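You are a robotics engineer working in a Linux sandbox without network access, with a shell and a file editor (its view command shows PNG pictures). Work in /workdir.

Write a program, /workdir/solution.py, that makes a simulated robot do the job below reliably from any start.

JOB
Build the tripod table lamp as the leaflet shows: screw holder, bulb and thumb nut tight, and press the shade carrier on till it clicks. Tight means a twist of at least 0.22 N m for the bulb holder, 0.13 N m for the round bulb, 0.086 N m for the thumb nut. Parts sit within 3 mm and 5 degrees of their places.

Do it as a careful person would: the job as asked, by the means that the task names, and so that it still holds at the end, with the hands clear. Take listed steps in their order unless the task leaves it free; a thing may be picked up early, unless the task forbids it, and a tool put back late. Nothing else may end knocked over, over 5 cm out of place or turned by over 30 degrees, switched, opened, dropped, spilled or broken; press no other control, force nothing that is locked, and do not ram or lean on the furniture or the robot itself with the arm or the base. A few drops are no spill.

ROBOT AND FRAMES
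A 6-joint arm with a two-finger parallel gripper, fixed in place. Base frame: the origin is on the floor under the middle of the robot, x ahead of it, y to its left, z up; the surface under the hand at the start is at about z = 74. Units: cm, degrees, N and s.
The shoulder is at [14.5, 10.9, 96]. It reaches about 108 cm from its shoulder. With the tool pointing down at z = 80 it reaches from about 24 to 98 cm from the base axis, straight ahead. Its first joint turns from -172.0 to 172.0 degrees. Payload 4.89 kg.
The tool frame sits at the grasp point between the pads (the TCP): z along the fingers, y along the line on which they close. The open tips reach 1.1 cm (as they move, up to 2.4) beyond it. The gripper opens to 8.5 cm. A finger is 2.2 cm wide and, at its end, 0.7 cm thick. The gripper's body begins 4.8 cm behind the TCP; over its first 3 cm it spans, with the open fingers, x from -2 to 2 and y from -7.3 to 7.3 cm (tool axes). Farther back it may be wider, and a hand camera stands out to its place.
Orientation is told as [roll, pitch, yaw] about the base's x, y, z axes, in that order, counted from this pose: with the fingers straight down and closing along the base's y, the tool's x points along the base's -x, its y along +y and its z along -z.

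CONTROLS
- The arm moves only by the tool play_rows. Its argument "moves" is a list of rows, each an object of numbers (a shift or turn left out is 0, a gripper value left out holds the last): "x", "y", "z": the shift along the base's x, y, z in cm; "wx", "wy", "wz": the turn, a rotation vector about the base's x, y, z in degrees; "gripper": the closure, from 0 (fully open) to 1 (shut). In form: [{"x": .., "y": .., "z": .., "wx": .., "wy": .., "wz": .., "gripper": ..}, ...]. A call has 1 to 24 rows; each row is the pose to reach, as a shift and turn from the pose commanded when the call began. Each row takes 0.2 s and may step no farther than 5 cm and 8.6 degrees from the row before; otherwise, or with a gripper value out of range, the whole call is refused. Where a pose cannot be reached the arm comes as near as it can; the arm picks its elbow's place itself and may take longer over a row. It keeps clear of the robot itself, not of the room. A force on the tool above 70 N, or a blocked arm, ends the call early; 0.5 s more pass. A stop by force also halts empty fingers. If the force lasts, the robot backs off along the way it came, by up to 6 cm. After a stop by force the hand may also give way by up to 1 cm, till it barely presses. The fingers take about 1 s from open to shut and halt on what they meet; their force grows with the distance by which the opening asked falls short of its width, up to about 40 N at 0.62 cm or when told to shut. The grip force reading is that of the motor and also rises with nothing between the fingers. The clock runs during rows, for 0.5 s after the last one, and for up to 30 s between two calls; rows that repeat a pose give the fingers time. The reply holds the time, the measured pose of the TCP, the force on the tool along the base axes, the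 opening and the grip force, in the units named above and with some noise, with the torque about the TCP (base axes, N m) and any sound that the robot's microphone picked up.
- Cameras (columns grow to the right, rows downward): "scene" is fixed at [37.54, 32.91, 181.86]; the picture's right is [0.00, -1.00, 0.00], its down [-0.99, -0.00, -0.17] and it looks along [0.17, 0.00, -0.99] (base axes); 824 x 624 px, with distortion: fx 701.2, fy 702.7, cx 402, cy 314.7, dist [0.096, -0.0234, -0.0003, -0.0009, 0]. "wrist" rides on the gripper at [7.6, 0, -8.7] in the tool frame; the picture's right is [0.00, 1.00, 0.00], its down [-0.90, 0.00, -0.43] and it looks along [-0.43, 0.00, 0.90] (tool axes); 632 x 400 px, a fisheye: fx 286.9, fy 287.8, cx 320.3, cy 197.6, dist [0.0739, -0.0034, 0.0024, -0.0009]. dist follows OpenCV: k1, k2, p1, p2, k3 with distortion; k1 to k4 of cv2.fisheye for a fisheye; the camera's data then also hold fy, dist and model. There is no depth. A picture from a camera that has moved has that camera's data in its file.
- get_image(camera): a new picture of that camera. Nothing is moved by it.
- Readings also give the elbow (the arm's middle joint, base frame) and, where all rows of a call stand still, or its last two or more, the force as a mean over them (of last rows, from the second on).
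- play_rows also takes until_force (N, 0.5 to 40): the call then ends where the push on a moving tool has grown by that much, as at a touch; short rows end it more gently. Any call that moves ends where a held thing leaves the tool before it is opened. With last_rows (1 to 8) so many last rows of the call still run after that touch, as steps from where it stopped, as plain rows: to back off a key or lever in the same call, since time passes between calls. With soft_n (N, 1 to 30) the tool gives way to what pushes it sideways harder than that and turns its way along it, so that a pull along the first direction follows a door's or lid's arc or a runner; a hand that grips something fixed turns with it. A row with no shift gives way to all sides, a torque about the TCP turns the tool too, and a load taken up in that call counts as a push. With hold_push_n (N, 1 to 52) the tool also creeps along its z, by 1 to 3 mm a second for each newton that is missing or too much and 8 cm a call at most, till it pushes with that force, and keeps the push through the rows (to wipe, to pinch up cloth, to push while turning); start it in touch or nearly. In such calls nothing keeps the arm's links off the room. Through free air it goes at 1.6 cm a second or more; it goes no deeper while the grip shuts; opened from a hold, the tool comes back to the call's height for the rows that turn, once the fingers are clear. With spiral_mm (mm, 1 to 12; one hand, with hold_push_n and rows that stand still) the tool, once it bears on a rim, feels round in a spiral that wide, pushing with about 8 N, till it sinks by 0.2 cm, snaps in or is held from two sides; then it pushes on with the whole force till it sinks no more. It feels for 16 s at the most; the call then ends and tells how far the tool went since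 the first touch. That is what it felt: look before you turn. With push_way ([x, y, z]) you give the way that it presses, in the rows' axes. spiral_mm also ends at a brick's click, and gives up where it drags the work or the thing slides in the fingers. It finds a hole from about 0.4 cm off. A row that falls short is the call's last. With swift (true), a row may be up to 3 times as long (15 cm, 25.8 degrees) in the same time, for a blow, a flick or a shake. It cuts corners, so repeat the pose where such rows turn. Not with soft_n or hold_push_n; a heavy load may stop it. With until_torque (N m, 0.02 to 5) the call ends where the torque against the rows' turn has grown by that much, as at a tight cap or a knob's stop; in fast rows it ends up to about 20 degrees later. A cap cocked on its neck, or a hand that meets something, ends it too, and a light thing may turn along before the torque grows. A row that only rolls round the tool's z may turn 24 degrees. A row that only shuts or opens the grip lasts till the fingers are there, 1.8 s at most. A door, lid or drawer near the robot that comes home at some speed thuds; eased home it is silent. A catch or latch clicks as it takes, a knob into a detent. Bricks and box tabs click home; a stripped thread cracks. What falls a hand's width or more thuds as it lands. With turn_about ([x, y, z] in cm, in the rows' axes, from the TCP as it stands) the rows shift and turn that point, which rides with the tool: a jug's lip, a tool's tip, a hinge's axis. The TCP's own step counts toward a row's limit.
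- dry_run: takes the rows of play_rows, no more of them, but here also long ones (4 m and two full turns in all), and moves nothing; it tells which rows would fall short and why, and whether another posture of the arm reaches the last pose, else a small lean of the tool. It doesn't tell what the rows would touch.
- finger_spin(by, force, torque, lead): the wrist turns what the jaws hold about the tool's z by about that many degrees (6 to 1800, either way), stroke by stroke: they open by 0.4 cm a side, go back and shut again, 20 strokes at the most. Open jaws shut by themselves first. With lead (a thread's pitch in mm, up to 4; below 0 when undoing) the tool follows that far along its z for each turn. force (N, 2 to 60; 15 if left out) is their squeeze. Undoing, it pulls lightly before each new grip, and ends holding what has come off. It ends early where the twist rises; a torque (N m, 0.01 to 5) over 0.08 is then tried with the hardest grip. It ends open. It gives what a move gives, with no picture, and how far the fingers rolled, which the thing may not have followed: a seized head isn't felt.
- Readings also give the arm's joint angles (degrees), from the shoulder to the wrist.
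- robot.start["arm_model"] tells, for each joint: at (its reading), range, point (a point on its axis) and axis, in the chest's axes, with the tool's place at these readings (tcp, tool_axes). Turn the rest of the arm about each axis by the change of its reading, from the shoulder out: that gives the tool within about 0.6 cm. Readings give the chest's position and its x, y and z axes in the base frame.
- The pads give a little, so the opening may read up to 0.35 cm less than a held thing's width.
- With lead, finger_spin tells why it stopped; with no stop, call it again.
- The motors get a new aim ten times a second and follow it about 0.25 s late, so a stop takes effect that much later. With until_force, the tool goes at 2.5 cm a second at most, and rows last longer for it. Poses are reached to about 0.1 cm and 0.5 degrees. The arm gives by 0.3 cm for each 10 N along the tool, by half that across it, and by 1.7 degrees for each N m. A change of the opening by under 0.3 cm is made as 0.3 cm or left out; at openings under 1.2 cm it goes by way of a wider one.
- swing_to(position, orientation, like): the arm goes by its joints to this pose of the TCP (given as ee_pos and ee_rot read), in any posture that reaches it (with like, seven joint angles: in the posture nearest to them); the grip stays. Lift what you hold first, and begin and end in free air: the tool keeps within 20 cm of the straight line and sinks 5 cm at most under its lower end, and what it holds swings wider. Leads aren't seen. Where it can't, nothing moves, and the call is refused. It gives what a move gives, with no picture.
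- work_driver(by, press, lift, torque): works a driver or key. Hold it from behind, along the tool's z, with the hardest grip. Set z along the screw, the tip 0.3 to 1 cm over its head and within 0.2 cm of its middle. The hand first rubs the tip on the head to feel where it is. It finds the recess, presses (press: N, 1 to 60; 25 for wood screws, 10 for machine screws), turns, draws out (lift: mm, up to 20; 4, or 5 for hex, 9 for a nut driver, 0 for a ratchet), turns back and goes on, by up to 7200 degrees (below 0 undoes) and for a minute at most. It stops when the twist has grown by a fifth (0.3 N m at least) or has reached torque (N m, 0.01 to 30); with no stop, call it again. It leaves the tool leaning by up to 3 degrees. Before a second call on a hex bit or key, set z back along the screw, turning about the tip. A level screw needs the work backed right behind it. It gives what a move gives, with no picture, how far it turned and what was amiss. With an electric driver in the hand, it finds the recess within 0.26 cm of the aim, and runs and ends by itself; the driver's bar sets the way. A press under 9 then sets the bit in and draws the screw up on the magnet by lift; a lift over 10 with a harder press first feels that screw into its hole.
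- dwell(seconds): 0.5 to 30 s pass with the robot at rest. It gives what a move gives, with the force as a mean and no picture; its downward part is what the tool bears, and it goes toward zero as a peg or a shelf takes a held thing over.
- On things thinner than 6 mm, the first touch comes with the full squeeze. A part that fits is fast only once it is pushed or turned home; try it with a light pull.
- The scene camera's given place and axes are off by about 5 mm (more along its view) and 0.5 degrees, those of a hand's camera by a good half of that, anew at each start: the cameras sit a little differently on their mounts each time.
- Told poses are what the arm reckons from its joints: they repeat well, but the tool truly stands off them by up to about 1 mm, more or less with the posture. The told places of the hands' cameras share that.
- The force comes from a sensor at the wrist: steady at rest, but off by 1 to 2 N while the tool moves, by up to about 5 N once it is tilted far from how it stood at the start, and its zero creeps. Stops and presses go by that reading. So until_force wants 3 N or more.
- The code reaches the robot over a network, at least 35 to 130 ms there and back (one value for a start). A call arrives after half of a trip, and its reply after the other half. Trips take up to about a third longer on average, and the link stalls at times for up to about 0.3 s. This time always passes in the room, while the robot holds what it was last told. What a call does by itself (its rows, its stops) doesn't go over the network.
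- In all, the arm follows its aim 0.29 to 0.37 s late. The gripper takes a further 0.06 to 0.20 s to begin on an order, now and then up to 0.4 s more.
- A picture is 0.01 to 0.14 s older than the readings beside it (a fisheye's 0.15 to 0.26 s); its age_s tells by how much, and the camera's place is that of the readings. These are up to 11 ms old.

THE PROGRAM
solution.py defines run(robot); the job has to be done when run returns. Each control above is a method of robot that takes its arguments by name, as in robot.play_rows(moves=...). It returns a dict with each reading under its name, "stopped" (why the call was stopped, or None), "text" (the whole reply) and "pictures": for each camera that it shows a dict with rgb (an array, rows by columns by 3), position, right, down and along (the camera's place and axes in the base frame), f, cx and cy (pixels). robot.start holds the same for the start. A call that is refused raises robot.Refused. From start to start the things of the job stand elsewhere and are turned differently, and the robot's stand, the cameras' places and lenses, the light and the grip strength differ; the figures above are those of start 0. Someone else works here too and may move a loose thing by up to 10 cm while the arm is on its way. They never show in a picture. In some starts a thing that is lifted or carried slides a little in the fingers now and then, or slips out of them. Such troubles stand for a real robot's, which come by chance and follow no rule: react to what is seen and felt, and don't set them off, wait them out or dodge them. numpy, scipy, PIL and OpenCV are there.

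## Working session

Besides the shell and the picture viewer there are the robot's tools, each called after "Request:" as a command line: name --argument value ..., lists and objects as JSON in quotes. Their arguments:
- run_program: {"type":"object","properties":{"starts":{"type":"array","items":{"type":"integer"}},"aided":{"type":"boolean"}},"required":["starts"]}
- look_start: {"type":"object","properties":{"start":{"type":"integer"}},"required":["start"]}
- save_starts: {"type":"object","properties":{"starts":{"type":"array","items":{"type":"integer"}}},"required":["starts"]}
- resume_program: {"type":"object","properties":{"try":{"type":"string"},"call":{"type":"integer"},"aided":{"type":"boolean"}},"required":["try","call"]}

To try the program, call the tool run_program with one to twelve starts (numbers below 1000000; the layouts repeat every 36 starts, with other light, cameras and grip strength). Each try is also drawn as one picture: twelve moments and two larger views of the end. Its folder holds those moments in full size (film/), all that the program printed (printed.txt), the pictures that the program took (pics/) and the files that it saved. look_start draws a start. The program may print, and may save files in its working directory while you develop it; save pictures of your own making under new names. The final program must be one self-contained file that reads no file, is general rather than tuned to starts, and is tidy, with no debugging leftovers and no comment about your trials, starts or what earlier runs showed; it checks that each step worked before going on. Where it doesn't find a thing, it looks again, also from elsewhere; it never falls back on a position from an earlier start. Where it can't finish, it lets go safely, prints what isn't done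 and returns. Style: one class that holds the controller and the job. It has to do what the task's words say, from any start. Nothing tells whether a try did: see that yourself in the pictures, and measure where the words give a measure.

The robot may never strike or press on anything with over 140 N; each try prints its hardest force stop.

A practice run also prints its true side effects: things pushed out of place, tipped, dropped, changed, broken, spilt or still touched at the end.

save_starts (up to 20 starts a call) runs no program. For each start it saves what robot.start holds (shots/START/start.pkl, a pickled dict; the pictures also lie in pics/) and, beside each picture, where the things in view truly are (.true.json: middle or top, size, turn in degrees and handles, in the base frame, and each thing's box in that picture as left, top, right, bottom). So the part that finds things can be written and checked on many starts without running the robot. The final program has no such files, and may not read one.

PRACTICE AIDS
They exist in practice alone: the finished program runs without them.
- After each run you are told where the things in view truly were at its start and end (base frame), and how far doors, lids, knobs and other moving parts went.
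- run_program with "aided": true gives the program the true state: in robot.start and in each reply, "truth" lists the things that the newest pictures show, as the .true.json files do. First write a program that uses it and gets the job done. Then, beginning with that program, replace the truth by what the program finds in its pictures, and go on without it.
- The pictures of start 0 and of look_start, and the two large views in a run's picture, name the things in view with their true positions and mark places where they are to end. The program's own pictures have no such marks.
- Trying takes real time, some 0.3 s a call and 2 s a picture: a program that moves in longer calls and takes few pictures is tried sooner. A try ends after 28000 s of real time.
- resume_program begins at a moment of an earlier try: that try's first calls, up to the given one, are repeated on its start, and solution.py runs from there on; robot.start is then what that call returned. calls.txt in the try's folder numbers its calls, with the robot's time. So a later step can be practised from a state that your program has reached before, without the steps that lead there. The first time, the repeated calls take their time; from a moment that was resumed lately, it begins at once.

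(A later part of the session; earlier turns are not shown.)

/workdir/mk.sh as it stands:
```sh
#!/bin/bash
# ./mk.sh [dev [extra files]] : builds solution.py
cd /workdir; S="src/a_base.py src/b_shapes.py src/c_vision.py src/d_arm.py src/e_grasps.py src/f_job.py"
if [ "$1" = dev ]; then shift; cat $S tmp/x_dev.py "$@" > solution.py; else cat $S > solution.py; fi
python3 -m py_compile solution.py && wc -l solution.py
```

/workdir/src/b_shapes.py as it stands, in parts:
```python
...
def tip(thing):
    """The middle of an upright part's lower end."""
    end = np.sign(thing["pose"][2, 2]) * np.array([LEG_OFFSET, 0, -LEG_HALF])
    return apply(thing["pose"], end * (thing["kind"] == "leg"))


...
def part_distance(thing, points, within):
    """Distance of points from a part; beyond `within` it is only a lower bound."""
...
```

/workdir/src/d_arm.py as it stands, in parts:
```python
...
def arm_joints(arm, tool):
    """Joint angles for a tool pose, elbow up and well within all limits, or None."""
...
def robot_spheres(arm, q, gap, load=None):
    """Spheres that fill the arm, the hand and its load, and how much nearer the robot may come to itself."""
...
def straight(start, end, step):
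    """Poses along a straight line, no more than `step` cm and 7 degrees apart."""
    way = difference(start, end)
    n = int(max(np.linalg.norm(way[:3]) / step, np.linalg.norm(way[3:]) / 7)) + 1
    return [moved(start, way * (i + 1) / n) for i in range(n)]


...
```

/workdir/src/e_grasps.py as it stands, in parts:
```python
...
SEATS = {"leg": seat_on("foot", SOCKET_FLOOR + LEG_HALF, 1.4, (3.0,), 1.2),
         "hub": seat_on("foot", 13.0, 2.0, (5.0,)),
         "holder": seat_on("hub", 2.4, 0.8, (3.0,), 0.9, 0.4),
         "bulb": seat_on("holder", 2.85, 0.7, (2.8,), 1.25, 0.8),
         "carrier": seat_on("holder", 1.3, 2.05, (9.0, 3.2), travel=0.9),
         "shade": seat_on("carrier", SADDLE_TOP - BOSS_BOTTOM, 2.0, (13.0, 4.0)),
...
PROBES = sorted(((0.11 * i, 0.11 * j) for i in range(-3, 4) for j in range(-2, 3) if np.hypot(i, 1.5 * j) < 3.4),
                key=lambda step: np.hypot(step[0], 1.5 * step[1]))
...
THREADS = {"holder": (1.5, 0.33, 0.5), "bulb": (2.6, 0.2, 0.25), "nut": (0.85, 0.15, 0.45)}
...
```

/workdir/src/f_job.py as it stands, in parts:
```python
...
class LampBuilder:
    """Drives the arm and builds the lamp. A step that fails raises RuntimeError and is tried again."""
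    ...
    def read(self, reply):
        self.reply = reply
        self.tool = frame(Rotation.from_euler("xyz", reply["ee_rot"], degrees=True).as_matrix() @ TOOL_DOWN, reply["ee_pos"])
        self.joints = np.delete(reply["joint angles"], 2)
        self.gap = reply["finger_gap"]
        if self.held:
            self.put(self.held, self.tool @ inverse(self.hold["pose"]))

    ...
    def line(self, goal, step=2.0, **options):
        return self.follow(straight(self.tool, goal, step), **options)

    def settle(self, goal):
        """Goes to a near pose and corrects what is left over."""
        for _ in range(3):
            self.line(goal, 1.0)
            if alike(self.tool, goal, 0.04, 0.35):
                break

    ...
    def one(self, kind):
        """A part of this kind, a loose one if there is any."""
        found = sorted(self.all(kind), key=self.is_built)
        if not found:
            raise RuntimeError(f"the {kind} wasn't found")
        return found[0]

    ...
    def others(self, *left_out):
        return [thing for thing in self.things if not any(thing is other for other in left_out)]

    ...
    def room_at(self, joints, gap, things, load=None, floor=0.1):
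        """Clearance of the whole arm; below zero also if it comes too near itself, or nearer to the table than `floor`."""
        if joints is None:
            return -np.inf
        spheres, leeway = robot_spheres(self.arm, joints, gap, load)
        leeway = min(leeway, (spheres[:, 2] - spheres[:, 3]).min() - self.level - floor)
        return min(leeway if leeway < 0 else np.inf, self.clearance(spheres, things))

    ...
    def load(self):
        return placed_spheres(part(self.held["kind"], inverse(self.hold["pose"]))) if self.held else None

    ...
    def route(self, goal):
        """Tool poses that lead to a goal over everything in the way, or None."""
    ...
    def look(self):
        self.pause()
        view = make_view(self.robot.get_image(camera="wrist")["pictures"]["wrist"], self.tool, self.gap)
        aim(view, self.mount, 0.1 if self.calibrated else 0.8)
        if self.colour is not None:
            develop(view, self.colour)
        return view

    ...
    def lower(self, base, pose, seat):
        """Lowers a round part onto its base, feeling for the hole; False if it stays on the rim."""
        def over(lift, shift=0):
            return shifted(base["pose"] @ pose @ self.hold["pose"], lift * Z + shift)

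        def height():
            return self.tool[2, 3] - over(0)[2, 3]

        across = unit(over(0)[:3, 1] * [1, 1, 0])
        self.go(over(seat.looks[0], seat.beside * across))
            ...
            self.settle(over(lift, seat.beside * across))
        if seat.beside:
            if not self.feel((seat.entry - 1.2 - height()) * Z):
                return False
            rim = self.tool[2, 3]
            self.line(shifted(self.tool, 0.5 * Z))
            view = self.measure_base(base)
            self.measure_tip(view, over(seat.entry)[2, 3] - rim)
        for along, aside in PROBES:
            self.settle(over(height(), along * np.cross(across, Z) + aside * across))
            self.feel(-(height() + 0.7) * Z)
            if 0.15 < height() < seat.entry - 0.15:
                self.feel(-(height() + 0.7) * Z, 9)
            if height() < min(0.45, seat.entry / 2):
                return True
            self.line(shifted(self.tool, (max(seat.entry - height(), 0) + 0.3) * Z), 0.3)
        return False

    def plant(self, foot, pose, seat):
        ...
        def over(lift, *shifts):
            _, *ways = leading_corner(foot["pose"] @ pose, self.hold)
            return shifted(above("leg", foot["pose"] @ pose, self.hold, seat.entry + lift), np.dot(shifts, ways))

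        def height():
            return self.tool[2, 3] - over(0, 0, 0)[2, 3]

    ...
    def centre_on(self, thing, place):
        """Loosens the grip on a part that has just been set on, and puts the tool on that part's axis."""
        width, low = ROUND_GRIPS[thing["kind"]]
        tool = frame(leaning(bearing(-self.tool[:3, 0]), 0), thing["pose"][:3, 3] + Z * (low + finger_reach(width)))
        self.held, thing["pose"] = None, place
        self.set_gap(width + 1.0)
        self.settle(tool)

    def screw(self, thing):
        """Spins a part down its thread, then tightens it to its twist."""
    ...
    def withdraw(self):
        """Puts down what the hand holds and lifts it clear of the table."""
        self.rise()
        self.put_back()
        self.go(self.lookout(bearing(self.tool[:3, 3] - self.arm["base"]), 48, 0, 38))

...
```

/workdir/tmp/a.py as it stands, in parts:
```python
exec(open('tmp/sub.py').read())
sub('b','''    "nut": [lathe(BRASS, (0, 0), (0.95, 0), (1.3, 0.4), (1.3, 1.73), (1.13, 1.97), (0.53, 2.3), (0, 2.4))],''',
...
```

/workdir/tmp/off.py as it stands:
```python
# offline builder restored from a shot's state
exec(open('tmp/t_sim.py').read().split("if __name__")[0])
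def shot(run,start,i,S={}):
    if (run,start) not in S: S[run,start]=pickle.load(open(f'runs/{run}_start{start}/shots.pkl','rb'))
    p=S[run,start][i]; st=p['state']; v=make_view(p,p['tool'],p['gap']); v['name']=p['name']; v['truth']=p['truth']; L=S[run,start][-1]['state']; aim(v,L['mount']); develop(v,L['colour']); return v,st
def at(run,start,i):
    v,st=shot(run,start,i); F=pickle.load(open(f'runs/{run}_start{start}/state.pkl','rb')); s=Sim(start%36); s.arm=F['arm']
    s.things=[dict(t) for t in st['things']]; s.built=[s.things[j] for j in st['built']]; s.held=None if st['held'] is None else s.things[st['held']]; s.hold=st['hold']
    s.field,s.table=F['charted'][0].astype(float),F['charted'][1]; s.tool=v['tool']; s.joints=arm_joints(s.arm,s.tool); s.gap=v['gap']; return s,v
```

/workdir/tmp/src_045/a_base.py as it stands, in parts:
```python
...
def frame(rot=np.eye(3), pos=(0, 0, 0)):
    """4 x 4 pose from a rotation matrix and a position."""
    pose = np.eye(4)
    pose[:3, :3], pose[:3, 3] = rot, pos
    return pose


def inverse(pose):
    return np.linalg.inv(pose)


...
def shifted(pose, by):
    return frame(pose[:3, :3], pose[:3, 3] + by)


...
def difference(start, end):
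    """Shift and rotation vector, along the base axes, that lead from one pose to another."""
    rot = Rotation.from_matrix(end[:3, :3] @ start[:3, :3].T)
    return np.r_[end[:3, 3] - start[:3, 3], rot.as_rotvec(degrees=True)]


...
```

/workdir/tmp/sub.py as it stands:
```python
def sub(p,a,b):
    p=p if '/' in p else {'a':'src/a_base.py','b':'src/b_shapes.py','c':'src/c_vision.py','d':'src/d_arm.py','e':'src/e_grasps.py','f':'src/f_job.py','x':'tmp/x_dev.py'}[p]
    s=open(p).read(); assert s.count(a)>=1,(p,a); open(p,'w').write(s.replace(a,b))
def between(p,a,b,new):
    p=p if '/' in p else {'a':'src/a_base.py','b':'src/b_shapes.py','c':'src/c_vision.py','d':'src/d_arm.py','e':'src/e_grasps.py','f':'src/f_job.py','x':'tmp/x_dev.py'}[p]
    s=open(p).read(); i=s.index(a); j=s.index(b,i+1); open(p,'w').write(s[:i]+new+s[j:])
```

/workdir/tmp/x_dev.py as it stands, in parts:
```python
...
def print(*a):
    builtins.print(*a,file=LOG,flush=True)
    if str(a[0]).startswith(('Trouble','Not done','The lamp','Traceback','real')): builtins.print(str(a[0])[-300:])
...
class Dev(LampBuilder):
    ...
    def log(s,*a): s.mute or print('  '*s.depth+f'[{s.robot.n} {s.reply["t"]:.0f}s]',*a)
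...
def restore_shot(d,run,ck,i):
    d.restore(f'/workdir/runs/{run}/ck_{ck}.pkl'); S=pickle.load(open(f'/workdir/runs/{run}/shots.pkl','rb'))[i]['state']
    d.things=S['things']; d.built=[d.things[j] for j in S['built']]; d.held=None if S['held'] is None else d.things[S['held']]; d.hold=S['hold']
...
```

View /workdir/runs/066_start119/film.png

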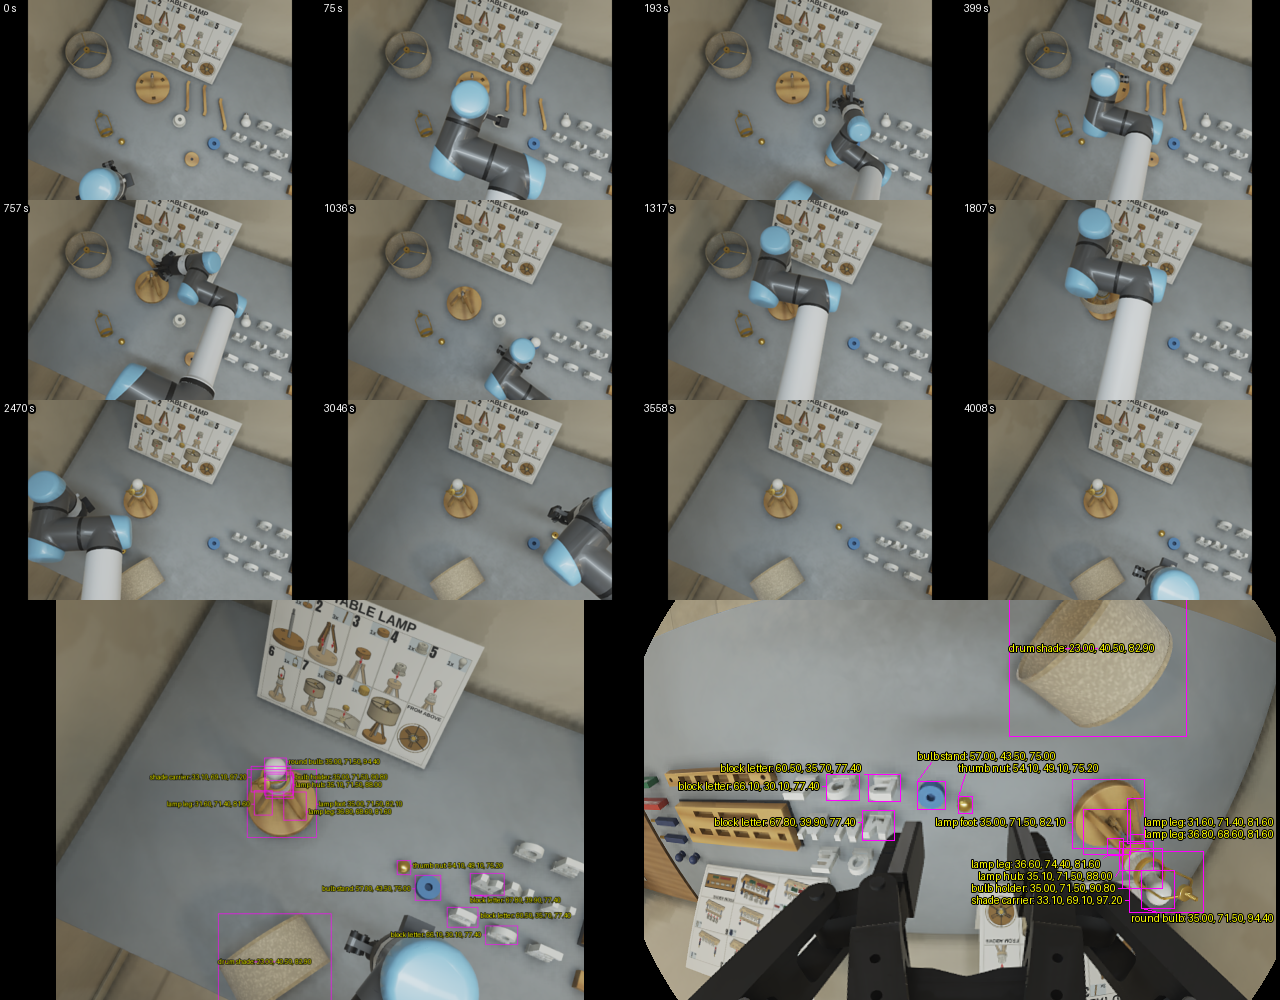

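```bash
cd /workdir && awk '/fit carrier/{f=1} f' runs/066_start119/log.txt | head -48 | cut -c1-220; cat tmp/tr.py; python3 tmp/tr.py 066 119 "shade carrier" | tail -22;  python3 tmp/tr.py 066 119 "drum shade" | tail -12
```

```text
  [124 302s] refit carrier ['33', '32', '31', '21', '22'] OK 0.62 moved [ 0.   -0.01 -0.01  0.21  0.75 -0.45] err [-0.01  0.12 -0.11] tilt 100.8/101
  [124 302s] refit nut ['32', '31', '21', '22', '23'] OK 0.72 moved [-0.09 -0.03  0.    0.    0.    0.  ] err [-0.05  0.01  0.  ] tilt 0.0/0
  [124 302s] search
     foot [42.   75.82 81.99] err [ 0.    0.12 -0.11] tilt 0.0/0 yaw -0.2
     shade [20.84 98.32 79.29] err [-0.06  0.12 -0.01] tilt 0.0/0 yaw 0.6
     leg [65.73 53.74 74.73] err [-0.07  0.04  0.03] tilt 90.0/90
     leg [55.02 66.71 74.73] err [-0.08  0.11  0.03] tilt 90.0/90
     hub [45.82 40.97 75.  ] err [-0.08 -0.03  0.  ] tilt 0.0/0
     holder [47.34 57.55 75.79] err [-0.06  0.05 -0.02] tilt 0.0/0
     stand [56.84 43.54 75.  ] err [-0.06  0.04  0.  ] tilt 0.0/0
     bulb [73.63 47.97 75.44] err [-0.07 -0.03 -0.06] tilt 70.4/73
     carrier [16.79 68.62 75.69] err [-0.01  0.12 -0.11] tilt 100.8/101
     nut [21.55 57.91 75.2 ] err [-0.05  0.01  0.  ] tilt 0.0/0
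     leg [61.15 62.55 74.73] err [-0.05  0.05  0.03] tilt 90.0/90
     mount [ 0.06  0.5   0.17  0.17 -0.16  0.12]
[137 342s] fit_leg
  [137 342s] carry_foot 1.8
    [137 342s] pick foot [42. 76. 74.] cost 0.00 q [55. 53. 46. 99. 90. 21.]
    [142 360s] refit foot ['38'] OK 0.95 moved [-0.02 -0.06  0.07  0.    0.   -0.03] err [-0.02  0.06 -0.04] tilt 0.0/0 yaw -0.2
    [149 371s] held gap 0.92 F [0.7, -0.2, -14.1]
    [153 384s] sink 1.57 of 2.77 True z 74.09 calls 3 F [1.0, -0.7, -10.0]
    [161 394s] find_turn foot True 0.94 [-0.09  0.1   0.07  0.    0.    4.83] err [-0.04  0.05 -0.05] tilt 0.0/0 yaw 0.5
  [161 394s] insert leg
    [161 394s] pick leg [66. 54. 75.] cost 0.30 q [ 27.  52.  83. 155.  68. 135.]
    [166 409s] refit leg ['41'] OK 0.94 moved [ 0.05 -0.07  0.    0.    0.    0.14] err [-0.02 -0.03  0.03] tilt 90.0/90
    [173 420s] held gap 1.2 F [0.7, -1.0, -0.3]
    [177 432s] refit foot ['42'] OK 0.95 moved [-0.04  0.01  0.04  0.    0.   -0.07] err [-0.08  0.07 -0.  ] tilt 0.0/0 yaw 0.5
    [177 432s] hold leg 42 0.48 -> 0.90 (78) in tool [ 0.15  0.1   0.12  0.    0.56 -0.01] err [-0.19 -0.05  0.11] tilt 21.4/157
    [183 445s] sink 1.99 of 3.00 True z 76.73 calls 3 F [1.7, -0.2, 2.4]
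    [189 455s] sink 0.64 of 1.20 True z 76.50 calls 2 F [1.9, 0.1, 2.0]
    [192 459s] sink 0.20 of 0.90 True z 76.49 calls 2 F [-0.1, 0.1, 0.8]
    [195 465s] sink 0.48 of 1.32 True z 76.41 calls 2 F [0.9, -0.2, 0.4]
    [198 469s] sink 0.04 of 0.80 True z 76.48 calls 2 F [0.3, -2.4, 0.9]
    [199 471s] stand_up corner [ 0.04 -0.05  1.14] pivot -0.0 F [0.6  2.25 0.9 ]
    [201 478s] sink 1.08 of 1.60 True z 75.05 calls 2 F [2.5, -1.0, 2.9]
  [205 483s] refit leg ['43'] OK 0.87 moved [ 0.01  0.16  0.08  0.46 -1.15  0.31] err [-0.17  0.1   0.08] tilt 1.2/179
[205 483s] fit_leg
  [205 483s] carry_foot 1.8
    [205 483s] pick foot [42. 76. 74.] cost 0.00 q [56. 54. 45. 99. 90. -4.]
    [208 490s] refit foot ['44'] OK 0.72 moved [ 0.04 -0.04  0.    0.    0.    0.08] err [-0.04  0.03 -0.  ] tilt 0.0/0 yaw -0.5
    [215 501s] held gap 0.92 F [0.8, 0.3, -13.3]
    [219 513s] sink 1.63 of 2.74 True z 74.11 calls 3 F [1.5, 1.3, -10.4]
    [227 523s] find_turn foot True 0.74 [-0.06  0.13 -0.05  0.    0.   -4.89] err [-0.11  0.09 -0.05] tilt 0.0/0 yaw -0.2
  [227 523s] insert leg
    [227 523s] pick leg [55. 67. 75.] cost 0.30 q [ 41.  55.  80. 162.  77. 157.]
    [233 544s] refit leg ['47'] OK 0.93 moved [-0.01 -0.14  0.   -0.   -0.    0.09] err [-0.09 -0.04  0.03] tilt 90.0/90
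    [239 555s] held gap 1.2 F [0.8, 0.1, -0.1]
    [244 570s] refit foot ['48'] OK 0.82 moved [-0.   -0.05  0.06  0.    0.    0.09] err [-0.12  0.04  0.01] tilt 0.0/0 yaw -0.1
# truth history of a kind: tr.py RUN START name
import pickle,sys,numpy as np
S=pickle.load(open(f'runs/{sys.argv[1]}_start{sys.argv[2]}/shots.pkl','rb')); last=[]
for p in S:
    for u in p['truth']:
        if sys.argv[3] in u['name'] and not any(np.linalg.norm(np.array(u['centre'])-c)<.25 for c in last):
            last.append(u['centre']); print(p['name'],p['call'],u['centre'],u['yaw'],u['tilt'])
0 3 [16.8, 68.5, 75.8] -178.0 101
87 665 [36.0, 70.1, 105.1] 138.0 1
88 671 [36.1, 70.1, 99.4] 139.0 0
89 683 [36.0, 69.9, 95.9] 139.0 1
90 707 [36.0, 70.0, 95.4] 139.0 0
97 919 [33.1, 69.1, 97.2] 159.0 29
0 3 [20.9, 98.2, 79.3] -122.0 0
91 718 [35.7, 70.0, 108.3] -106.0 1
92 725 [36.0, 69.9, 99.3] -101.0 1
93 740 [36.1, 70.0, 95.3] -101.0 0
97 919 [23.0, 40.5, 82.9] 12.0 90
```

```bash
cd /workdir && awk '/\] fit carrier/{f=1} f' runs/066_start119/log.txt | head -44 | cut -c1-220; sed -n '912,916p' runs/066_start119/calls.txt; python3 tmp/tr.py 066 119 "lamp foot" | tail -4; python3 tmp/tr.py 066 119 "thumb nut" | head -8
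```

```text
[634 1466s] fit carrier
  [650 1487s] refit foot ['81', '82', '83', '84', '85'] OK 0.65 moved [ 0.02  0.04  0.02  0.    0.   -1.74] err [-0.02  0.    0.02] tilt 0.0/0 yaw -1.2
  [650 1487s] insert carrier
    [650 1487s] pick carrier [17. 63. 77.] cost 0.00 q [ 71.  53.  66.  93.  94. -21.]
    [654 1498s] refit carrier ['86'] OK 0.85 moved [-0.03  0.03  0.1  -0.01 -1.15  0.43] err [-0.06  0.15 -0.01] tilt 100.9/101
    [661 1510s] held gap 5.48 F [0.2, -1.3, 0.4]
    [665 1518s] refit foot ['87'] OK 0.61 moved [-0.02 -0.02 -0.03  0.    0.    0.  ] err [-0.04 -0.02 -0.01] tilt 0.0/0 yaw -1.2
    [665 1518s] hold carrier 87 0.57 -> 0.79 (310) in tool [ 0.07  0.12 -0.01 -0.24  0.19  0.46] err [-0.12  0.    0.05] tilt 0.6/1
    [671 1529s] refit foot ['88'] OK 0.75 moved [-0.08 -0.07  0.05  0.    0.    0.  ] err [-0.12 -0.09  0.04] tilt 0.0/0 yaw -1.2
    [671 1529s] hold carrier 88 0.81 -> 0.84 (289) in tool [-0.01  0.02 -0.   -0.    0.25 -0.01] err [-0.12 -0.02  0.1 ] tilt 0.1/0
    [678 1543s] sink 2.44 of 3.93 True z 91.13 calls 3 F [0.5, -1.1, 0.4]
    [679 1548s] sink 1.13 of 1.49 True z 90.01 calls 1 F [0.9, 0.5, 8.9]
  [683 1554s] refit carrier ['89'] OK 0.83 moved [ 0.13  0.12 -0.32  1.57 -1.27  0.4 ] err [-0.12  0.06  0.09] tilt 2.0/1
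  [683 1554s] press carrier
      [699] play_rows {'heard': 'snap'} gap 1.05
[703 1587s] fit shade
  [703 1587s] insert shade
    [703 1587s] pick shade [21. 98. 74.] cost 0.60 q [ 74.  71.  26. 121.  92.   5.]
    [707 1595s] refit shade ['90'] OK 0.80 moved [ 0.03 -0.08  0.    0.    0.   -0.09] err [-0.02  0.04 -0.01] tilt 0.0/0 yaw 0.5
    [714 1606s] held gap 2.35 F [0.4, -0.6, -0.6]
    [718 1613s] refit foot ['91'] OK 0.60 moved [0.1  0.   0.07 0.   0.   0.  ] err [-0.02  0.02  0.11] tilt 0.0/0 yaw -1.2
    [718 1613s] refit carrier ['91'] OK 0.52 moved [ 0.01  0.    0.   -0.05 -0.16  0.69] err [-0.02  0.02  0.09] tilt 0.2/0
    [718 1613s] find_turn shade True 0.64 [-0.18  0.02 -0.03 -0.01  0.01 -4.99] err [-0.02  0.04  0.  ] tilt 0.1/1 yaw -0.6
    [718 1613s] hold shade 91 0.45 -> 0.69 (836) in tool [-0.01  0.22  0.    1.84  0.06  4.85] err [-0.04  0.04  0.03] tilt 0.4/1 yaw -0.7
    [725 1631s] refit foot ['92'] OK 0.63 moved [-0.05 -0.03 -0.01  0.    0.    0.  ] err [-0.06 -0.02  0.1 ] tilt 0.0/0 yaw -1.2
    [725 1631s] refit carrier ['92'] OK 0.71 moved [ 0.    0.01  0.   -0.03 -0.11 -0.57] err [-0.07  0.01  0.08] tilt 0.3/0
    [725 1631s] find_turn shade True 0.69 [-0.03  0.01 -0.01 -0.    0.    0.35] err [-0.08  0.06  0.  ] tilt 0.2/1 yaw -0.2
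    [725 1631s] hold shade 92 0.67 -> 0.79 (819) in tool [-0.02  0.07 -0.03 -0.38 -0.02  0.07] err [-0.09  0.05  0.04] tilt 0.2/1 yaw -0.5
    [736 1660s] sink 3.96 of 4.63 True z 90.04 calls 5 F [0.3, 0.4, 1.9]
  [740 1664s] refit shade ['93'] OK 0.87 moved [ 0.08  0.01 -0.03  0.27  0.35  0.66] err [-0.06 -0.01  0.03] tilt 0.2/0 yaw -0.0
[740 1664s] fit nut
  [740 1664s] insert nut
    [740 1664s] pick nut [22. 58. 74.] cost 0.00 q [ 62.  34. 107. 140.  90.   2.]
    [743 1670s] refit nut ['94'] OK 0.85 moved [0.03 0.03 0.   0.   0.   0.  ] err [-0.02  0.04  0.  ] tilt 0.0/0
    [750 1681s] held gap 2.69 F [0.4, -0.4, -1.2]
    [754 1687s] refit foot ['95'] OK 0.64 moved [ 0.08  0.11 -0.05  0.    0.    0.  ] err [0.02 0.09 0.05] tilt 0.0/0 yaw -1.2
    [754 1687s] refit shade ['95'] OK 0.89 moved [ 0.01 -0.06  0.    0.07  0.51  0.73] err [-0.04  0.05  0.01] tilt 0.2/0 yaw 0.0
    [754 1687s] hold nut 95 0.32 -> 0.57 (39) in tool [ 0.5   0.1  -0.68 -0.02 -1.41  0.08] err [-0.42 -0.36  0.71] tilt 1.5/1
    [757 1697s] sink 1.48 of 3.33 True z 102.05 calls 2 F [0.6, 0.0, 1.7]
    [760 1699s] refit foot ['96'] OK 0.73 moved [-0.03 -0.01 -0.01  0.    0.    0.  ] err [-0.02  0.08  0.04] tilt 0.0/0 yaw -1.2
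    [760 1699s] refit shade ['96'] OK 0.90 moved [ 0.   -0.01 -0.    0.01  0.03  0.03] err [-0.07  0.04 -0.  ] tilt 0.3/0 yaw 0.1
    [760 1699s] tip rise -0.66 96 0.44 -> 0.52 (47) moved [ 0.21  0.37 -0.62] err [-0.18  0.07  0.03] tilt 0.6/2
    [763 1706s] sink 0.61 of 1.48 True z 101.29 calls 2 F [0.5, -0.7, 0.7]
    [768 1713s] sink 0.00 of 0.96 True z 101.38 calls 1 F [0.8, -0.1, 0.6]
912 1914.0 s play_rows
913 1915.2 s play_rows
914 1917.2 s play_rows
915 1920.5 s play_rows
916 1922.7 s play_rows
0 3 [42.0, 75.7, 82.1] -15.0 0
45 223 [42.0, 76.0, 82.1] 25.0 0
67 426 [36.0, 70.1, 82.1] -101.0 0
97 919 [35.0, 71.5, 82.1] -88.0 0
0 3 [21.6, 57.9, 75.2] -39.0 0
95 754 [35.3, 70.5, 104.8] -51.0 1
96 760 [36.0, 70.8, 103.1] -50.0 2
97 919 [25.2, 41.6, 112.8] -51.0 62
98 922 [40.9, 29.5, 112.8] -76.0 62
99 925 [50.2, 12.0, 112.9] -101.0 62
100 928 [51.1, -7.8, 112.8] -126.0 62
101 931 [60.5, -14.6, 114.8] -31.0 60
```

```bash
cd /workdir && cat src/d_arm.py | sed -n 1,165p; grep -n "def straight" -A12 src/a_base.py; grep -n "def thinned" -A22 src/*.py | head -5
```

```text
# ---------------------------------------------------------------- arm and clearance

BODY_CORNER, BODY_RADIUS, SELF_MARGIN = (14.0, -6.5), 20.0, 3.0


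def arm_layout(start):
    """Link lengths and joint ranges, read from the arm's own description."""
    model = start["arm_model"]
    point = np.array(model["point"]) + start["chest position"]
    tcp = np.array(model["tcp"]) + start["chest position"]
    side = heading(model["at"][0] + 90)
    flat = point - np.outer((point - point[0]) @ side, side)
    return dict(
        base=point[0],
        upper=np.linalg.norm(flat[3] - flat[1]),
        fore=np.linalg.norm(flat[4] - flat[3]),
        link=np.linalg.norm(flat[6] - flat[5] + np.array(model["axis"][6]) * ((flat[5] - flat[6]) @ model["axis"][6])),
        hand=(tcp - point[5]) @ model["axis"][6],
        offset=(point[5] - point[0]) @ side,
        limits=np.delete(np.array(model["range"]), 2, axis=0))


def arm_chain(arm, q):
    """Tool pose at these joint angles, and the corner points of the arm."""
    out, side = heading(q[0]), heading(q[0] + 90)
    a, b, c, d = np.radians([q[1], q[1] + q[2], q[1] + q[2] - q[3], q[4]])
    elbow = arm["base"] + arm["upper"] * (np.sin(a) * out + np.cos(a) * Z)
    first = elbow + arm["fore"] * (np.sin(b) * out + np.cos(b) * Z)
    link = np.cos(c) * out - np.sin(c) * Z
    second = first + arm["offset"] * side
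    third = second + arm["link"] * link
    z = np.cos(d) * side - np.sin(d) * (np.sin(c) * out + np.cos(c) * Z)
    x = turn(z, q[5]) @ -link
    tool = frame(np.column_stack([x, np.cross(z, x), z]), third + arm["hand"] * z)
    return tool, (elbow, first, second, third)


def arm_joints(arm, tool):
    """Joint angles for a tool pose, elbow up and well within all limits, or None."""
    z = tool[:3, 2]
    third = tool[:3, 3] - arm["hand"] * z - arm["base"]
    radius = np.hypot(*third[:2])
    if radius < 1.7 * arm["offset"]:
        return None
    q1 = bearing(third) - np.degrees(np.arcsin(arm["offset"] / radius))
    out, side = heading(q1), heading(q1 + 90)
    pitch = np.arctan2(-z @ out, -z[2])
    link = np.cos(pitch) * out - np.sin(pitch) * Z
    first = third - arm["link"] * link
    reach, rise, a, b = first @ out, first[2], arm["upper"], arm["fore"]
    bend = (reach ** 2 + rise ** 2 - a * a - b * b) / (2 * a * b)
    if not np.cos(np.radians(160)) < bend < np.cos(np.radians(14)):
        return None
    q3 = np.arccos(bend)
    q2 = np.arctan2(reach, rise) - np.arctan2(b * np.sin(q3), a + b * bend)
    q6 = np.arctan2(np.cross(-link, tool[:3, 0]) @ z, -link @ tool[:3, 0])
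    q = np.r_[q1, np.degrees([q2, q3, q2 + q3 - pitch, np.arccos(np.clip(z @ side, -1, 1)), q6])]
    inside = np.all(q > arm["limits"][:, 0] + 3) and np.all(q < arm["limits"][:, 1] - 3)
    return q if inside and 15 < q[4] < 143 else None


def finger_reach(gap):
    """How far the finger tips stand beyond the TCP at this opening."""
    return 1.1 + 5.75 * (np.sqrt(1 - ((gap / 2 - 0.57) / 5.75) ** 2) - 0.765)


def beads(a, b, radius, step=None):
    """A row of spheres (x, y, z, radius) that covers a capsule."""
    n = int(np.ceil(np.linalg.norm(np.subtract(b, a)) / (step or radius))) + 1
    return np.c_[np.linspace(a, b, n), np.full(n, radius)]


@functools.lru_cache(maxsize=None)
def hand_spheres(gap):
    """Spheres that fill the hand, in the tool frame."""
    end, half = finger_reach(gap), gap / 2
    swing = np.radians(40) - np.arcsin((half - 0.57) / 5.75)
    crank = (3.06 + 3.15 * np.cos(swing) + 0.38 * np.sin(swing), -8.35 + 3.15 * np.sin(swing) - 0.38 * np.cos(swing))
    knuckle, hinge = (half + 2.55, end - 5.1), (half + 0.75, end - 4.45)
    links = [((half + 0.38, end - 0.33), (half + 0.38, end - 3.75), 0.38, (-0.77, 0, 0.77)),
             ((half + 0.75, end - 3.5), knuckle, 0.55, (-0.55, 0.55)),
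             (knuckle, crank, 0.6, (-0.8, 0.8)),
             (crank, (3.06, -8.35), 0.7, (0,)),
             (hinge, (1.32, -7.75), 0.6, (-1.35, 0, 1.35))]
    rows = [beads((x, s * a[0], a[1]), (x, s * b[0], b[1]), radius, 0.7)
            for a, b, radius, offsets in links for x in offsets for s in (-1, 1)]
    rows += [beads((0, -1.8, -7.0), (0, 1.8, -7.0), 2.1), beads((0, 0, -10.5), (0, 0, -20), 4.1, 2),
             beads((3, 0, -12), (6.5, 0, -10.7), 1.0), beads((8.2, 0, -10), (8.2, 0, -10), 2.3)]
    rows += [beads((x, y, -8.6), (x, y, -11.2), 1.2) for x in (-4.2, -5.5) for y in (-0.7, 0.7)]
    return np.vstack(rows)


def robot_spheres(arm, q, gap, load=None):
    """Spheres that fill the arm, the hand and its load, and how much nearer the robot may come to itself."""
    tool, (elbow, first, second, third) = arm_chain(arm, q)
    side = second - first
    hand = hand_spheres(round(gap, 1))
    hand = hand if load is None else np.vstack([hand, load])
    hand = np.c_[apply(tool, hand[:, :3]), hand[:, 3]]
    links = np.vstack([beads(arm["base"] + side, elbow + side, 6.0), beads(elbow, first, 5.0)])
    leeway = min((cdist(hand[:, :3], links[:, :3]) - links[:, 3] - hand[:, 3:]).min() - SELF_MARGIN,
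                 *((end[:2] - BODY_CORNER).max() for end in (elbow, elbow + side)),
                 *(np.hypot(*(joint - arm["base"])[:2]) - BODY_RADIUS for joint in (first, second, third)))
    return np.vstack([hand, links[4:], beads(first - 0.22 * side, first + 0.22 * side, 7.0, 3), beads(first, second, 5.0, 3),
                      beads(second - 0.2 * (third - second), third, 4.7, 3),
                      beads(third - 2 * tool[:3, 2], third + 4 * tool[:3, 2], 4.7, 3)]), leeway


def straight(start, end, step):
    """Poses along a straight line, no more than `step` cm and 7 degrees apart."""
    way = difference(start, end)
    n = int(max(np.linalg.norm(way[:3]) / step, np.linalg.norm(way[3:]) / 7)) + 1
    return [moved(start, way * (i + 1) / n) for i in range(n)]


def joint_distance(a, b):
    """The most, in cm, that the tool can travel between two sets of joint angles."""
    return abs(b - a) @ [1.7, 1.5, 1.1, 0.6, 0.6, 0.4]


def joint_steps(a, b):
    """Joint angles from a to b in steps that move the tool by less than a row may."""
    return np.linspace(a, b, int(joint_distance(a, b) / 4) + 2)[1:]


def cheapest_path(lengths, surcharge):
    """Nodes on the cheapest way from node 0 to node 1; a link's surcharge is worked out only when it is wanted."""
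    priced = set()
    while True:
        total, before = csgraph.dijkstra(lengths, indices=0, return_predecessors=True)
        if total[1] == np.inf:
            return None
        path = [1]
        while path[0]:
            path.insert(0, before[path[0]])
        links = list(zip(path, path[1:]))
        unpriced = [link for link in links[-1:] + links if link not in priced]
        if not unpriced:
            return path
        priced.add(unpriced[0])
        lengths[unpriced[0]] += surcharge(*unpriced[0])


def thinned(start, poses):
    """Leaves out the poses that a row of at most 4 cm and 7 degrees can pass over."""
    kept = [start]
    for pose, following in zip(poses, poses[1:]):
        if not alike(kept[-1], following, 4, 6.9):
            kept.append(pose)
    return kept[1:] + poses[-1:]


def backed(tool, distance):
    return shifted(tool, -distance * tool[:3, 2])


def leaning(azimuth, tilt, roll=0):
    """Orientation of a tool that points down, leant towards an azimuth, then rolled."""
    return turn(Z, azimuth) @ turn(Y, -tilt) @ turn(Z, roll) @ TOOL_DOWN


src/d_arm.py:144:def thinned(start, poses):
src/d_arm.py-145-    """Leaves out the poses that a row of at most 4 cm and 7 degrees can pass over."""
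src/d_arm.py-146-    kept = [start]
src/d_arm.py-147-    for pose, following in zip(poses, poses[1:]):
src/d_arm.py-148-        if not alike(kept[-1], following, 4, 6.9):
```

```bash
cd /workdir && cat > tmp/t_119.py <<'E'
exec(open('tmp/off.py').read())
s,v=at('066',119,96)
nut=s.held; print('hold',difference(np.eye(4),inverse(s.hold['pose']))[:3],'tool',s.tool[:3,3])
s97=shot('066',119,97)[1]; h=s97['hold']; s.hold=h
seat=SEATS['nut']; place=s.one('shade')['pose']@frame(pos=Z*seat.height)
s.tool=frame(s.tool[:3,:3],[*s.tool[:2,3],0]); s.tool[2,3]=(frame(pos=[0,0,102.13+0.3+2.13])@h['pose'])[2,3]; s.joints=arm_joints(s.arm,s.tool); s.gap=2.6
goal=shifted(h['rest']@h['pose'],4*Z); print('start',s.tool[:3,3],'goal',goal[:3,3])
path=LampBuilder.route(s,goal)
poses=[p for a,b in zip([s.tool]+path,path) for p in straight(a,b,4.5)]
for i,p in enumerate(poses):
    q=arm_joints(s.arm,p); sp,_=robot_spheres(s.arm,q,s.gap,s.load()); d=part_distance(s.one('shade'),sp[:,:3],sp[:,3]+5)-sp[:,3]; k=d.argmin()
    print(i+1,p[:3,3],q.round(),'room %.2f'%s.room_at(q,s.gap,s.others(s.held),s.load(),1.0),'shade %.2f'%d[k],sp[k])
E
python3 tmp/t_119.py
```

```text
hold [0.5 0.1 2.2] tool [ 36.1  70.9 104.8]
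start [ 36.1  70.9 107.4] goal [21.8 58.  80.9]
1 [ 33.2  68.9 106.8] [58. 35. 54. 88. 89.  7.] room 2.81 shade 3.06 [ 33.8  69.5 103.7   0.3]
2 [ 30.2  66.5 105.9] [59. 30. 64. 92. 90.  5.] room 2.49 shade 2.49 [ 29.2  65.9 102.8   0.3]
3 [ 27.6  64.2 104.9] [60. 25. 72. 96. 90.  4.] room 1.58 shade 1.58 [ 28.1  64.8 101.8   0.3]
4 [ 25.   61.5 103.7] [ 61.  21.  80. 100.  90.   3.] room 3.00 shade 3.76 [ 26.2  62.1 101.3   0.3]
5 [ 22.9  59.2 102.6] [ 61.  17.  87. 103.  90.   2.] room 3.00 shade 5.01 [ 24.7  59.  100.5   0.4]
6 [22.1 58.5 98.9] [ 62.  18.  92. 108.  90.   2.] room 3.00 shade 5.05 [ 24.9  57.6 100.7   0.6]
7 [22.3 58.9 95.7] [ 62.  20.  94. 113.  90.   2.] room 3.00 shade 4.15 [ 25.7  63.5 104.2   1.2]
8 [22.4 59.  92.6] [ 62.  22.  96. 117.  90.   2.] room 2.21 shade 2.21 [ 25.8  63.6 101.1   1.2]
9 [22.4 59.  89.6] [ 62.  24.  98. 121.  90.   2.] room 2.03 shade 2.03 [25.8 63.7 99.8  1.2]
10 [22.3 58.8 86.6] [ 62.  26. 100. 125.  90.   2.] room 2.19 shade 2.19 [25.7 63.5 97.7  1.2]
11 [22.1 58.5 83.7] [ 62.  28. 103. 129.  90.   2.] room 2.52 shade 2.52 [25.6 63.1 94.8  1.2]
12 [21.8 58.  80.9] [ 62.  30. 105. 133.  90.   2.] room 1.86 shade 3.02 [25.3 62.6 91.9  1.2]
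```

```bash
cd /workdir && grep -n "def restore_shot" -B1 -A16 tmp/x_dev.py; grep -n "def err" -A10 tmp/x_dev.py; tail -22 tmp/x_dev.py | cut -c1-200; awk '/\] fit nut/{f=1} f' runs/066_start119/log.txt | sed -n '12,24p' | cut -c1-120; sed -n '757,772p' runs/066_start119/calls.txt | tr '\n' ';'
```

```text
97-def MAIN(d): d.build()
98:def restore_shot(d,run,ck,i):
99-    d.restore(f'/workdir/runs/{run}/ck_{ck}.pkl'); S=pickle.load(open(f'/workdir/runs/{run}/shots.pkl','rb'))[i]['state']
100-    d.things=S['things']; d.built=[d.things[j] for j in S['built']]; d.held=None if S['held'] is None else d.things[S['held']]; d.hold=S['hold']
101-def troubled(d):
102-    f=d.fit; n=[0]
103-    def g(k):
104-        n[0]+=1
105-        if n[0]==1: raise RuntimeError('resumed')
106-        return f(k)
107-    d.fit=g
26:    def err(s,t):
27-        c=[u for u in s.truth if NAMES.get(u['name'])==t['kind']]
28-        if not c: return ''
29-        p=apply(t['pose'],[0,0,MID[t['kind']]]); u=min(c,key=lambda u:np.linalg.norm(p-u['centre']))
30-        return f"err {p-u['centre']} tilt {angle(t['pose'][:3,2],Z):.1f}/{u['tilt']}"+(" yaw %.1f"%wrap(bearing(t['pose'][:3,0])-u['yaw']+90,120) if t['kind']=='foot' else ' yaw %.1f'%wrap(bearing(t['pose'][:3,0])-u['yaw']+150,120) if t['kind']=='shade' else '')
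31-    def log(s,*a): s.mute or print('  '*s.depth+f'[{s.robot.n} {s.reply["t"]:.0f}s]',*a)
32-    def state(s):
33-        idx=lambda t:[i for i,u in enumerate(s.things) if u is t][0]
34-        return dict(things=[dict(t) for t in s.things],built=[idx(t) for t in s.built],held=idx(s.held) if s.held else None,hold=dict(s.hold) if s.hold else None,mount=s.mount,colour=s.colour,calibrated=s.calibrated,level=s.level)
35-    def look(s):
36-        v=super().look(); p=dict(s.pic); p.update(tool=s.tool,gap=s.gap,truth=s.truth,name=str(len(s.shots)),call=s.robot.n,state=s.state()); s.shots.append(p); v['name']=p['name']; return v
            r=getattr(LampBuilder,name)(s,*a,**k)
            if name=='survey': s.report()
            return r
        finally: s.depth-=1
    setattr(Dev,name,f)
for n in 'survey calibrate relay fit_leg choose_site fit screw tighten line_up press carry_foot set_down withdraw insert straighten clear_round search'.split(): traced(n)
def run(robot):
    d=Dev(robot)
    try: MAIN(d)
    except Exception: print(traceback.format_exc())
    finally: d.save(); print('real %.0f s cpu %.0f s mem %d MB'%(time.time()-d.t0,time.process_time(),resource.getrusage(0).ru_maxrss/1024))
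def MAIN(d): d.build()
def restore_shot(d,run,ck,i):
    d.restore(f'/workdir/runs/{run}/ck_{ck}.pkl'); S=pickle.load(open(f'/workdir/runs/{run}/shots.pkl','rb'))[i]['state']
    d.things=S['things']; d.built=[d.things[j] for j in S['built']]; d.held=None if S['held'] is None else d.things[S['held']]; d.hold=S['hold']
def troubled(d):
    f=d.fit; n=[0]
    def g(k):
        n[0]+=1
        if n[0]==1: raise RuntimeError('resumed')
        return f(k)
    d.fit=g
    [760 1699s] tip rise -0.66 96 0.44 -> 0.52 (47) moved [ 0.21  0.37 -0.62] err [-0.18  0.07  0.03] tilt 0.6/2
    [763 1706s] sink 0.61 of 1.48 True z 101.29 calls 2 F [0.5, -0.7, 0.7]
    [768 1713s] sink 0.00 of 0.96 True z 101.38 calls 1 F [0.8, -0.1, 0.6]
    [773 1720s] sink 0.00 of 1.02 True z 101.44 calls 1 F [0.7, 0.1, 1.0]
    [778 1727s] sink 0.01 of 1.06 True z 101.47 calls 1 F [0.5, 0.2, 1.2]
    [783 1734s] sink 0.00 of 1.14 True z 101.56 calls 1 F [0.3, 0.7, 0.8]
    [788 1741s] sink 0.00 of 1.24 True z 101.66 calls 1 F [0.8, 0.6, 0.5]
    [793 1748s] sink 0.00 of 1.33 True z 101.75 calls 1 F [0.2, 0.5, 1.3]
    [798 1754s] sink 0.00 of 1.53 True z 101.95 calls 1 F [0.0, 0.1, 1.3]
      [800] play_rows {'heard': 'pop'} gap 2.6
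    [804 1762s] sink 0.17 of 1.71 True z 101.96 calls 2 F [0.6, 0.3, 1.4]
    [810 1770s] sink 0.18 of 1.74 True z 101.98 calls 2 F [-0.6, 0.0, 1.8]
    [816 1779s] sink 0.22 of 1.73 True z 101.93 calls 2 F [0.1, -0.4, 1.1]
757 1696.6 s play_rows;758 1697.8 s play_rows;759 1698.9 s dwell;760 1699.0 s get_image;761 1701.2 s play_rows;762 1704.5 s play_rows;763 1706.0 s play_rows;764 1707.4 s play_rows;765 1708.6 s play_rows;766 1709.8 s play_rows;767 1711.0 s play_rows;768 1713.4 s play_rows;769 1714.8 s play_rows;770 1716.0 s play_rows;771 1717.2 s play_rows;772 1718.4 s play_rows;
```

```bash
cd /workdir && python3 - <<'E'
exec(open('tmp/sub.py').read())
sub('f','''        for along, aside in PROBES:
            self.settle(over(height(), along * np.cross(across, Z) + aside * across))
''','''        return self.probe(lambda shift: over(height(), shift), height, across, seat)

    def probe(self, over, height, across, seat):
        idle = self.reply["wrist_force"][2]
        for along, aside in PROBES:
            self.settle(over(along * np.cross(across, Z) + aside * across))
''') if 0 else None
sub('f','''        for along, aside in PROBES:
            self.settle(over(height(), along''','''        hanging = self.reply["wrist_force"][2]
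        for along, aside in PROBES:
            self.settle(over(height(), along''')
sub('f','''            self.line(shifted(self.tool, (max(seat.entry - height(), 0) + 0.3) * Z), 0.3)
        return False
''','''            lift = (max(seat.entry - height(), 0) + 0.3) * Z
            self.line(shifted(self.tool, lift), 0.3)
            if self.held["kind"] in THREADS and hanging - self.reply["wrist_force"][2] > 3.5:
                self.line(shifted(self.tool, -lift), 0.3)
                return True
        return False
''')
sub('f','''"""Lowers a round part onto its base, feeling for the hole; False if it stays on the rim."""''','''"""Lowers a round part onto its base, feeling for the hole, till it sinks in or its thread holds against a light
        pull. False if it stays on the rim."""''')
E
cat > tmp/x_r.py <<'E'
def MAIN(d):
    restore_shot(d,'066_start119',740,96)
    d.hold=pickle.load(open('/workdir/runs/066_start119/shots.pkl','rb'))[97]['state']['hold']; d.read(d.reply)
    d.log('F',d.reply['wrist_force'],tip(d.held)); d.look(); d.log([ (u['name'],u['centre'],u['tilt']) for u in d.truth if 'nut' in u['name']])
    d.line(shifted(d.tool,.41*Z),.3); d.log('lifted F',d.reply['wrist_force'],tip(d.held))
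    d.line(shifted(d.tool,-.41*Z),.3); d.log('back F',d.reply['wrist_force'],tip(d.held))
    nut=d.held; place=d.one('shade')['pose']@frame(pos=Z*SEATS['nut'].height); d.built.append(nut); d.centre_on(nut,place); d.screw(nut); d.withdraw(); d.look()
E
./mk.sh dev tmp/x_r.py
```

```text
2288 solution.py
```

Request:
resume_program --try "066_start119" --call 763 --aided true

```text
start 119: the program ran to its end; ended at 2084 s after 161 calls; force stops 0; side effects: none; picture: runs/067_start119/film.png
truly, at the start (base frame, cm): lamp foot middle [42.0, 75.7, 82.1], turned -15.0 degrees; lamp leg middle [55.1, 66.6, 74.7], turned -45.0 degrees; lamp leg middle [61.2, 62.1, 74.7], turned -43.0 degrees; lamp leg middle [65.8, 53.7, 74.7], turned -36.0 degrees; lamp hub middle [45.9, 41.0, 75.0], turned -35.0 degrees; drum shade middle [20.9, 98.2, 79.3], turned -122.0 degrees; bulb holder middle [47.4, 57.5, 75.8], turned -22.0 degrees; round bulb middle [73.7, 48.0, 75.5], turned 13.0 degrees; shade carrier middle [16.8, 68.5, 75.8], turned -178.0 degrees; thumb nut middle [21.6, 57.9, 75.2], turned -39.0 degrees
truly, at the end (base frame, cm): lamp foot middle [36.0, 70.1, 82.1], turned -102.0 degrees; lamp leg middle [37.0, 66.8, 81.6], turned 110.0 degrees; lamp leg middle [38.3, 72.6, 81.6], turned -132.0 degrees; lamp leg middle [32.7, 70.8, 81.6], turned -12.0 degrees; lamp hub middle [36.1, 70.2, 88.0], turned -34.0 degrees; drum shade middle [35.9, 70.1, 95.2], turned 138.0 degrees; bulb holder middle [36.0, 70.1, 90.8], turned -64.0 degrees; round bulb middle [36.0, 70.1, 94.4], turned 98.0 degrees; shade carrier middle [36.0, 70.1, 95.4], turned 19.0 degrees; thumb nut middle [36.0, 70.1, 101.7], turned 122.0 degrees
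real 262 s cpu 24 s mem 328 MB
```

```bash
cd /workdir && head -12 runs/067_start119/log.txt | cut -c1-200; echo; for r in 053 056 057 063 064 065 066; do for d in runs/${r}_*; do awk '/insert (nut|holder|bulb)/{k=$4} /insert (leg|hub|carrier|shade)|screw|set_down|carry_foot|straighten/{k=""} k&&/tip rise/{t=1;printf "%s r%s",k,$5} k&&t&&/sink/{printf " %s",$9} (t&&!k){print ""; t=0}' $d/log.txt; done; done | grep "^nut" | cut -c5-80 | tr '\n' ';'
```

```text
[0 1706s] F [0.5, -0.7, 0.7] [ 36.03  70.08 101.27]
[2 1707s] [('thumb nut', [36.2, 70.0, 102.4], 1)]
[3 1709s] lifted F [0.3, 0.1, 0.4] [ 36.05  70.04 101.66]
[4 1710s] back F [0.7, 0.0, 1.3] [ 36.05  70.07 101.28]
[8 1715s] centre [-0.19  0.04  0.01  1.27 -0.98 -0.  ]
[8 1715s] screw nut
      [9] finger_spin {'fingers rolled': 1040.0, 'strokes': 7} gap 4.03
      [10] finger_spin {'fingers rolled': 900.0, 'strokes': 6} gap 3.97
      [11] finger_spin {'stopped': 'the twist at the wrist rose to the torque asked for', 'fingers rolled': 225.0, 'strokes': 4} gap 4.03
  [11 1885s] tighten nut
    [18 1894s] twist 0.018 q6 -60 F [-0.4, -0.5, 1.1]
    [29 1907s] twist 0.080 q6 -36 F [0.0, 0.1, 6.5]

r-0.02 101.28;r0.06 101.29;r0.04 101.23;r-0.04 101.17;r-0.08 101.18;r0.06 101.28;r0.05 101.28;r0.03 101.23;r0.03 101.24;r0.07 101.27;r-0.02 101.25;r0.03 101.21;r0.05 101.28;r0.04 101.25;r-0.02 101.25;r0.04 101.36;r-0.03 101.26;r-0.03 101.20;r0.01 101.22;r0.07 101.22;r0.06 101.25;r0.02 101.23;r0.06 101.24;r-0.05 101.24;r0.07 101.25;r0.07 101.29;r0.03 101.28;r0.01 101.17;r-0.01 101.20;r-0.03 101.24;r-0.05 101.26;r-0.03 101.32;r0.02 101.23;r0.03 101.27;r-0.01 101.33;r0.01 101.25;r-0.06 101.29;r0.03 101.24;r-0.02 101.22;r0.04 101.20;r-0.11 101.19;r0.03 101.24;r0.07 101.42;r0.01 101.24;r0.03 101.28;r0.01 101.18;r0.06 101.21;r0.03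 101.27;r0.01 101.31 101.28;r-0.05 101.15;r0.07 101.31;r-0.03 101.31 101.29;r-0.66 101.29 101.38 101.44 101.47 101.56 101.66 101.75 101.95 101.96 101.98;r-0.02 101.16;
```

```bash
cd /workdir && cat > tmp/x_r.py <<'E'
def MAIN(d):
    restore_shot(d,'066_start119',740,96)
    d.hold=pickle.load(open('/workdir/runs/066_start119/shots.pkl','rb'))[97]['state']['hold']; d.read(d.reply)
    d.log('F',d.reply['wrist_force'],d.reply['ft_torque'],tip(d.held)); d.look(); d.log([ (u['name'],u['centre'],u['tilt']) for u in d.truth if 'nut' in u['name'] or 'shade' in u['name']],d.reply['wrist_force'])
    d.line(shifted(d.tool,-.41*Z),.3); d.log('back F',d.reply['wrist_force'],tip(d.held))
    nut=d.held; place=d.one('shade')['pose']@frame(pos=Z*SEATS['nut'].height); d.built.append(nut); d.centre_on(nut,place); d.screw(nut); d.withdraw(); d.look()
E
./mk.sh dev tmp/x_r.py
```

```text
2287 solution.py
```

Request:
resume_program --try "066_start119" --call 764 --aided true

```text
start 119: the program ran to its end; ended at 2065 s after 148 calls; force stops 0; side effects: none; picture: runs/068_start119/film.png
truly, at the start (base frame, cm): lamp foot middle [42.0, 75.7, 82.1], turned -15.0 degrees; lamp leg middle [55.1, 66.6, 74.7], turned -45.0 degrees; lamp leg middle [61.2, 62.1, 74.7], turned -43.0 degrees; lamp leg middle [65.8, 53.7, 74.7], turned -36.0 degrees; lamp hub middle [45.9, 41.0, 75.0], turned -35.0 degrees; drum shade middle [20.9, 98.2, 79.3], turned -122.0 degrees; bulb holder middle [47.4, 57.5, 75.8], turned -22.0 degrees; round bulb middle [73.7, 48.0, 75.5], turned 13.0 degrees; shade carrier middle [16.8, 68.5, 75.8], turned -178.0 degrees; thumb nut middle [21.6, 57.9, 75.2], turned -39.0 degrees
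truly, at the end (base frame, cm): lamp foot middle [36.0, 70.1, 82.1], turned -102.0 degrees; lamp leg middle [37.0, 66.8, 81.6], turned 110.0 degrees; lamp leg middle [38.3, 72.5, 81.6], turned -132.0 degrees; lamp leg middle [32.7, 70.8, 81.6], turned -12.0 degrees; lamp hub middle [36.1, 70.1, 88.0], turned -34.0 degrees; drum shade middle [36.0, 70.1, 95.3], turned 138.0 degrees; bulb holder middle [36.0, 70.1, 90.8], turned -60.0 degrees; round bulb middle [36.0, 70.1, 94.4], turned 102.0 degrees; shade carrier middle [36.0, 70.1, 95.4], turned 18.0 degrees; thumb nut middle [36.0, 70.1, 101.7], turned 146.0 degrees
real 253 s cpu 18 s mem 328 MB
```

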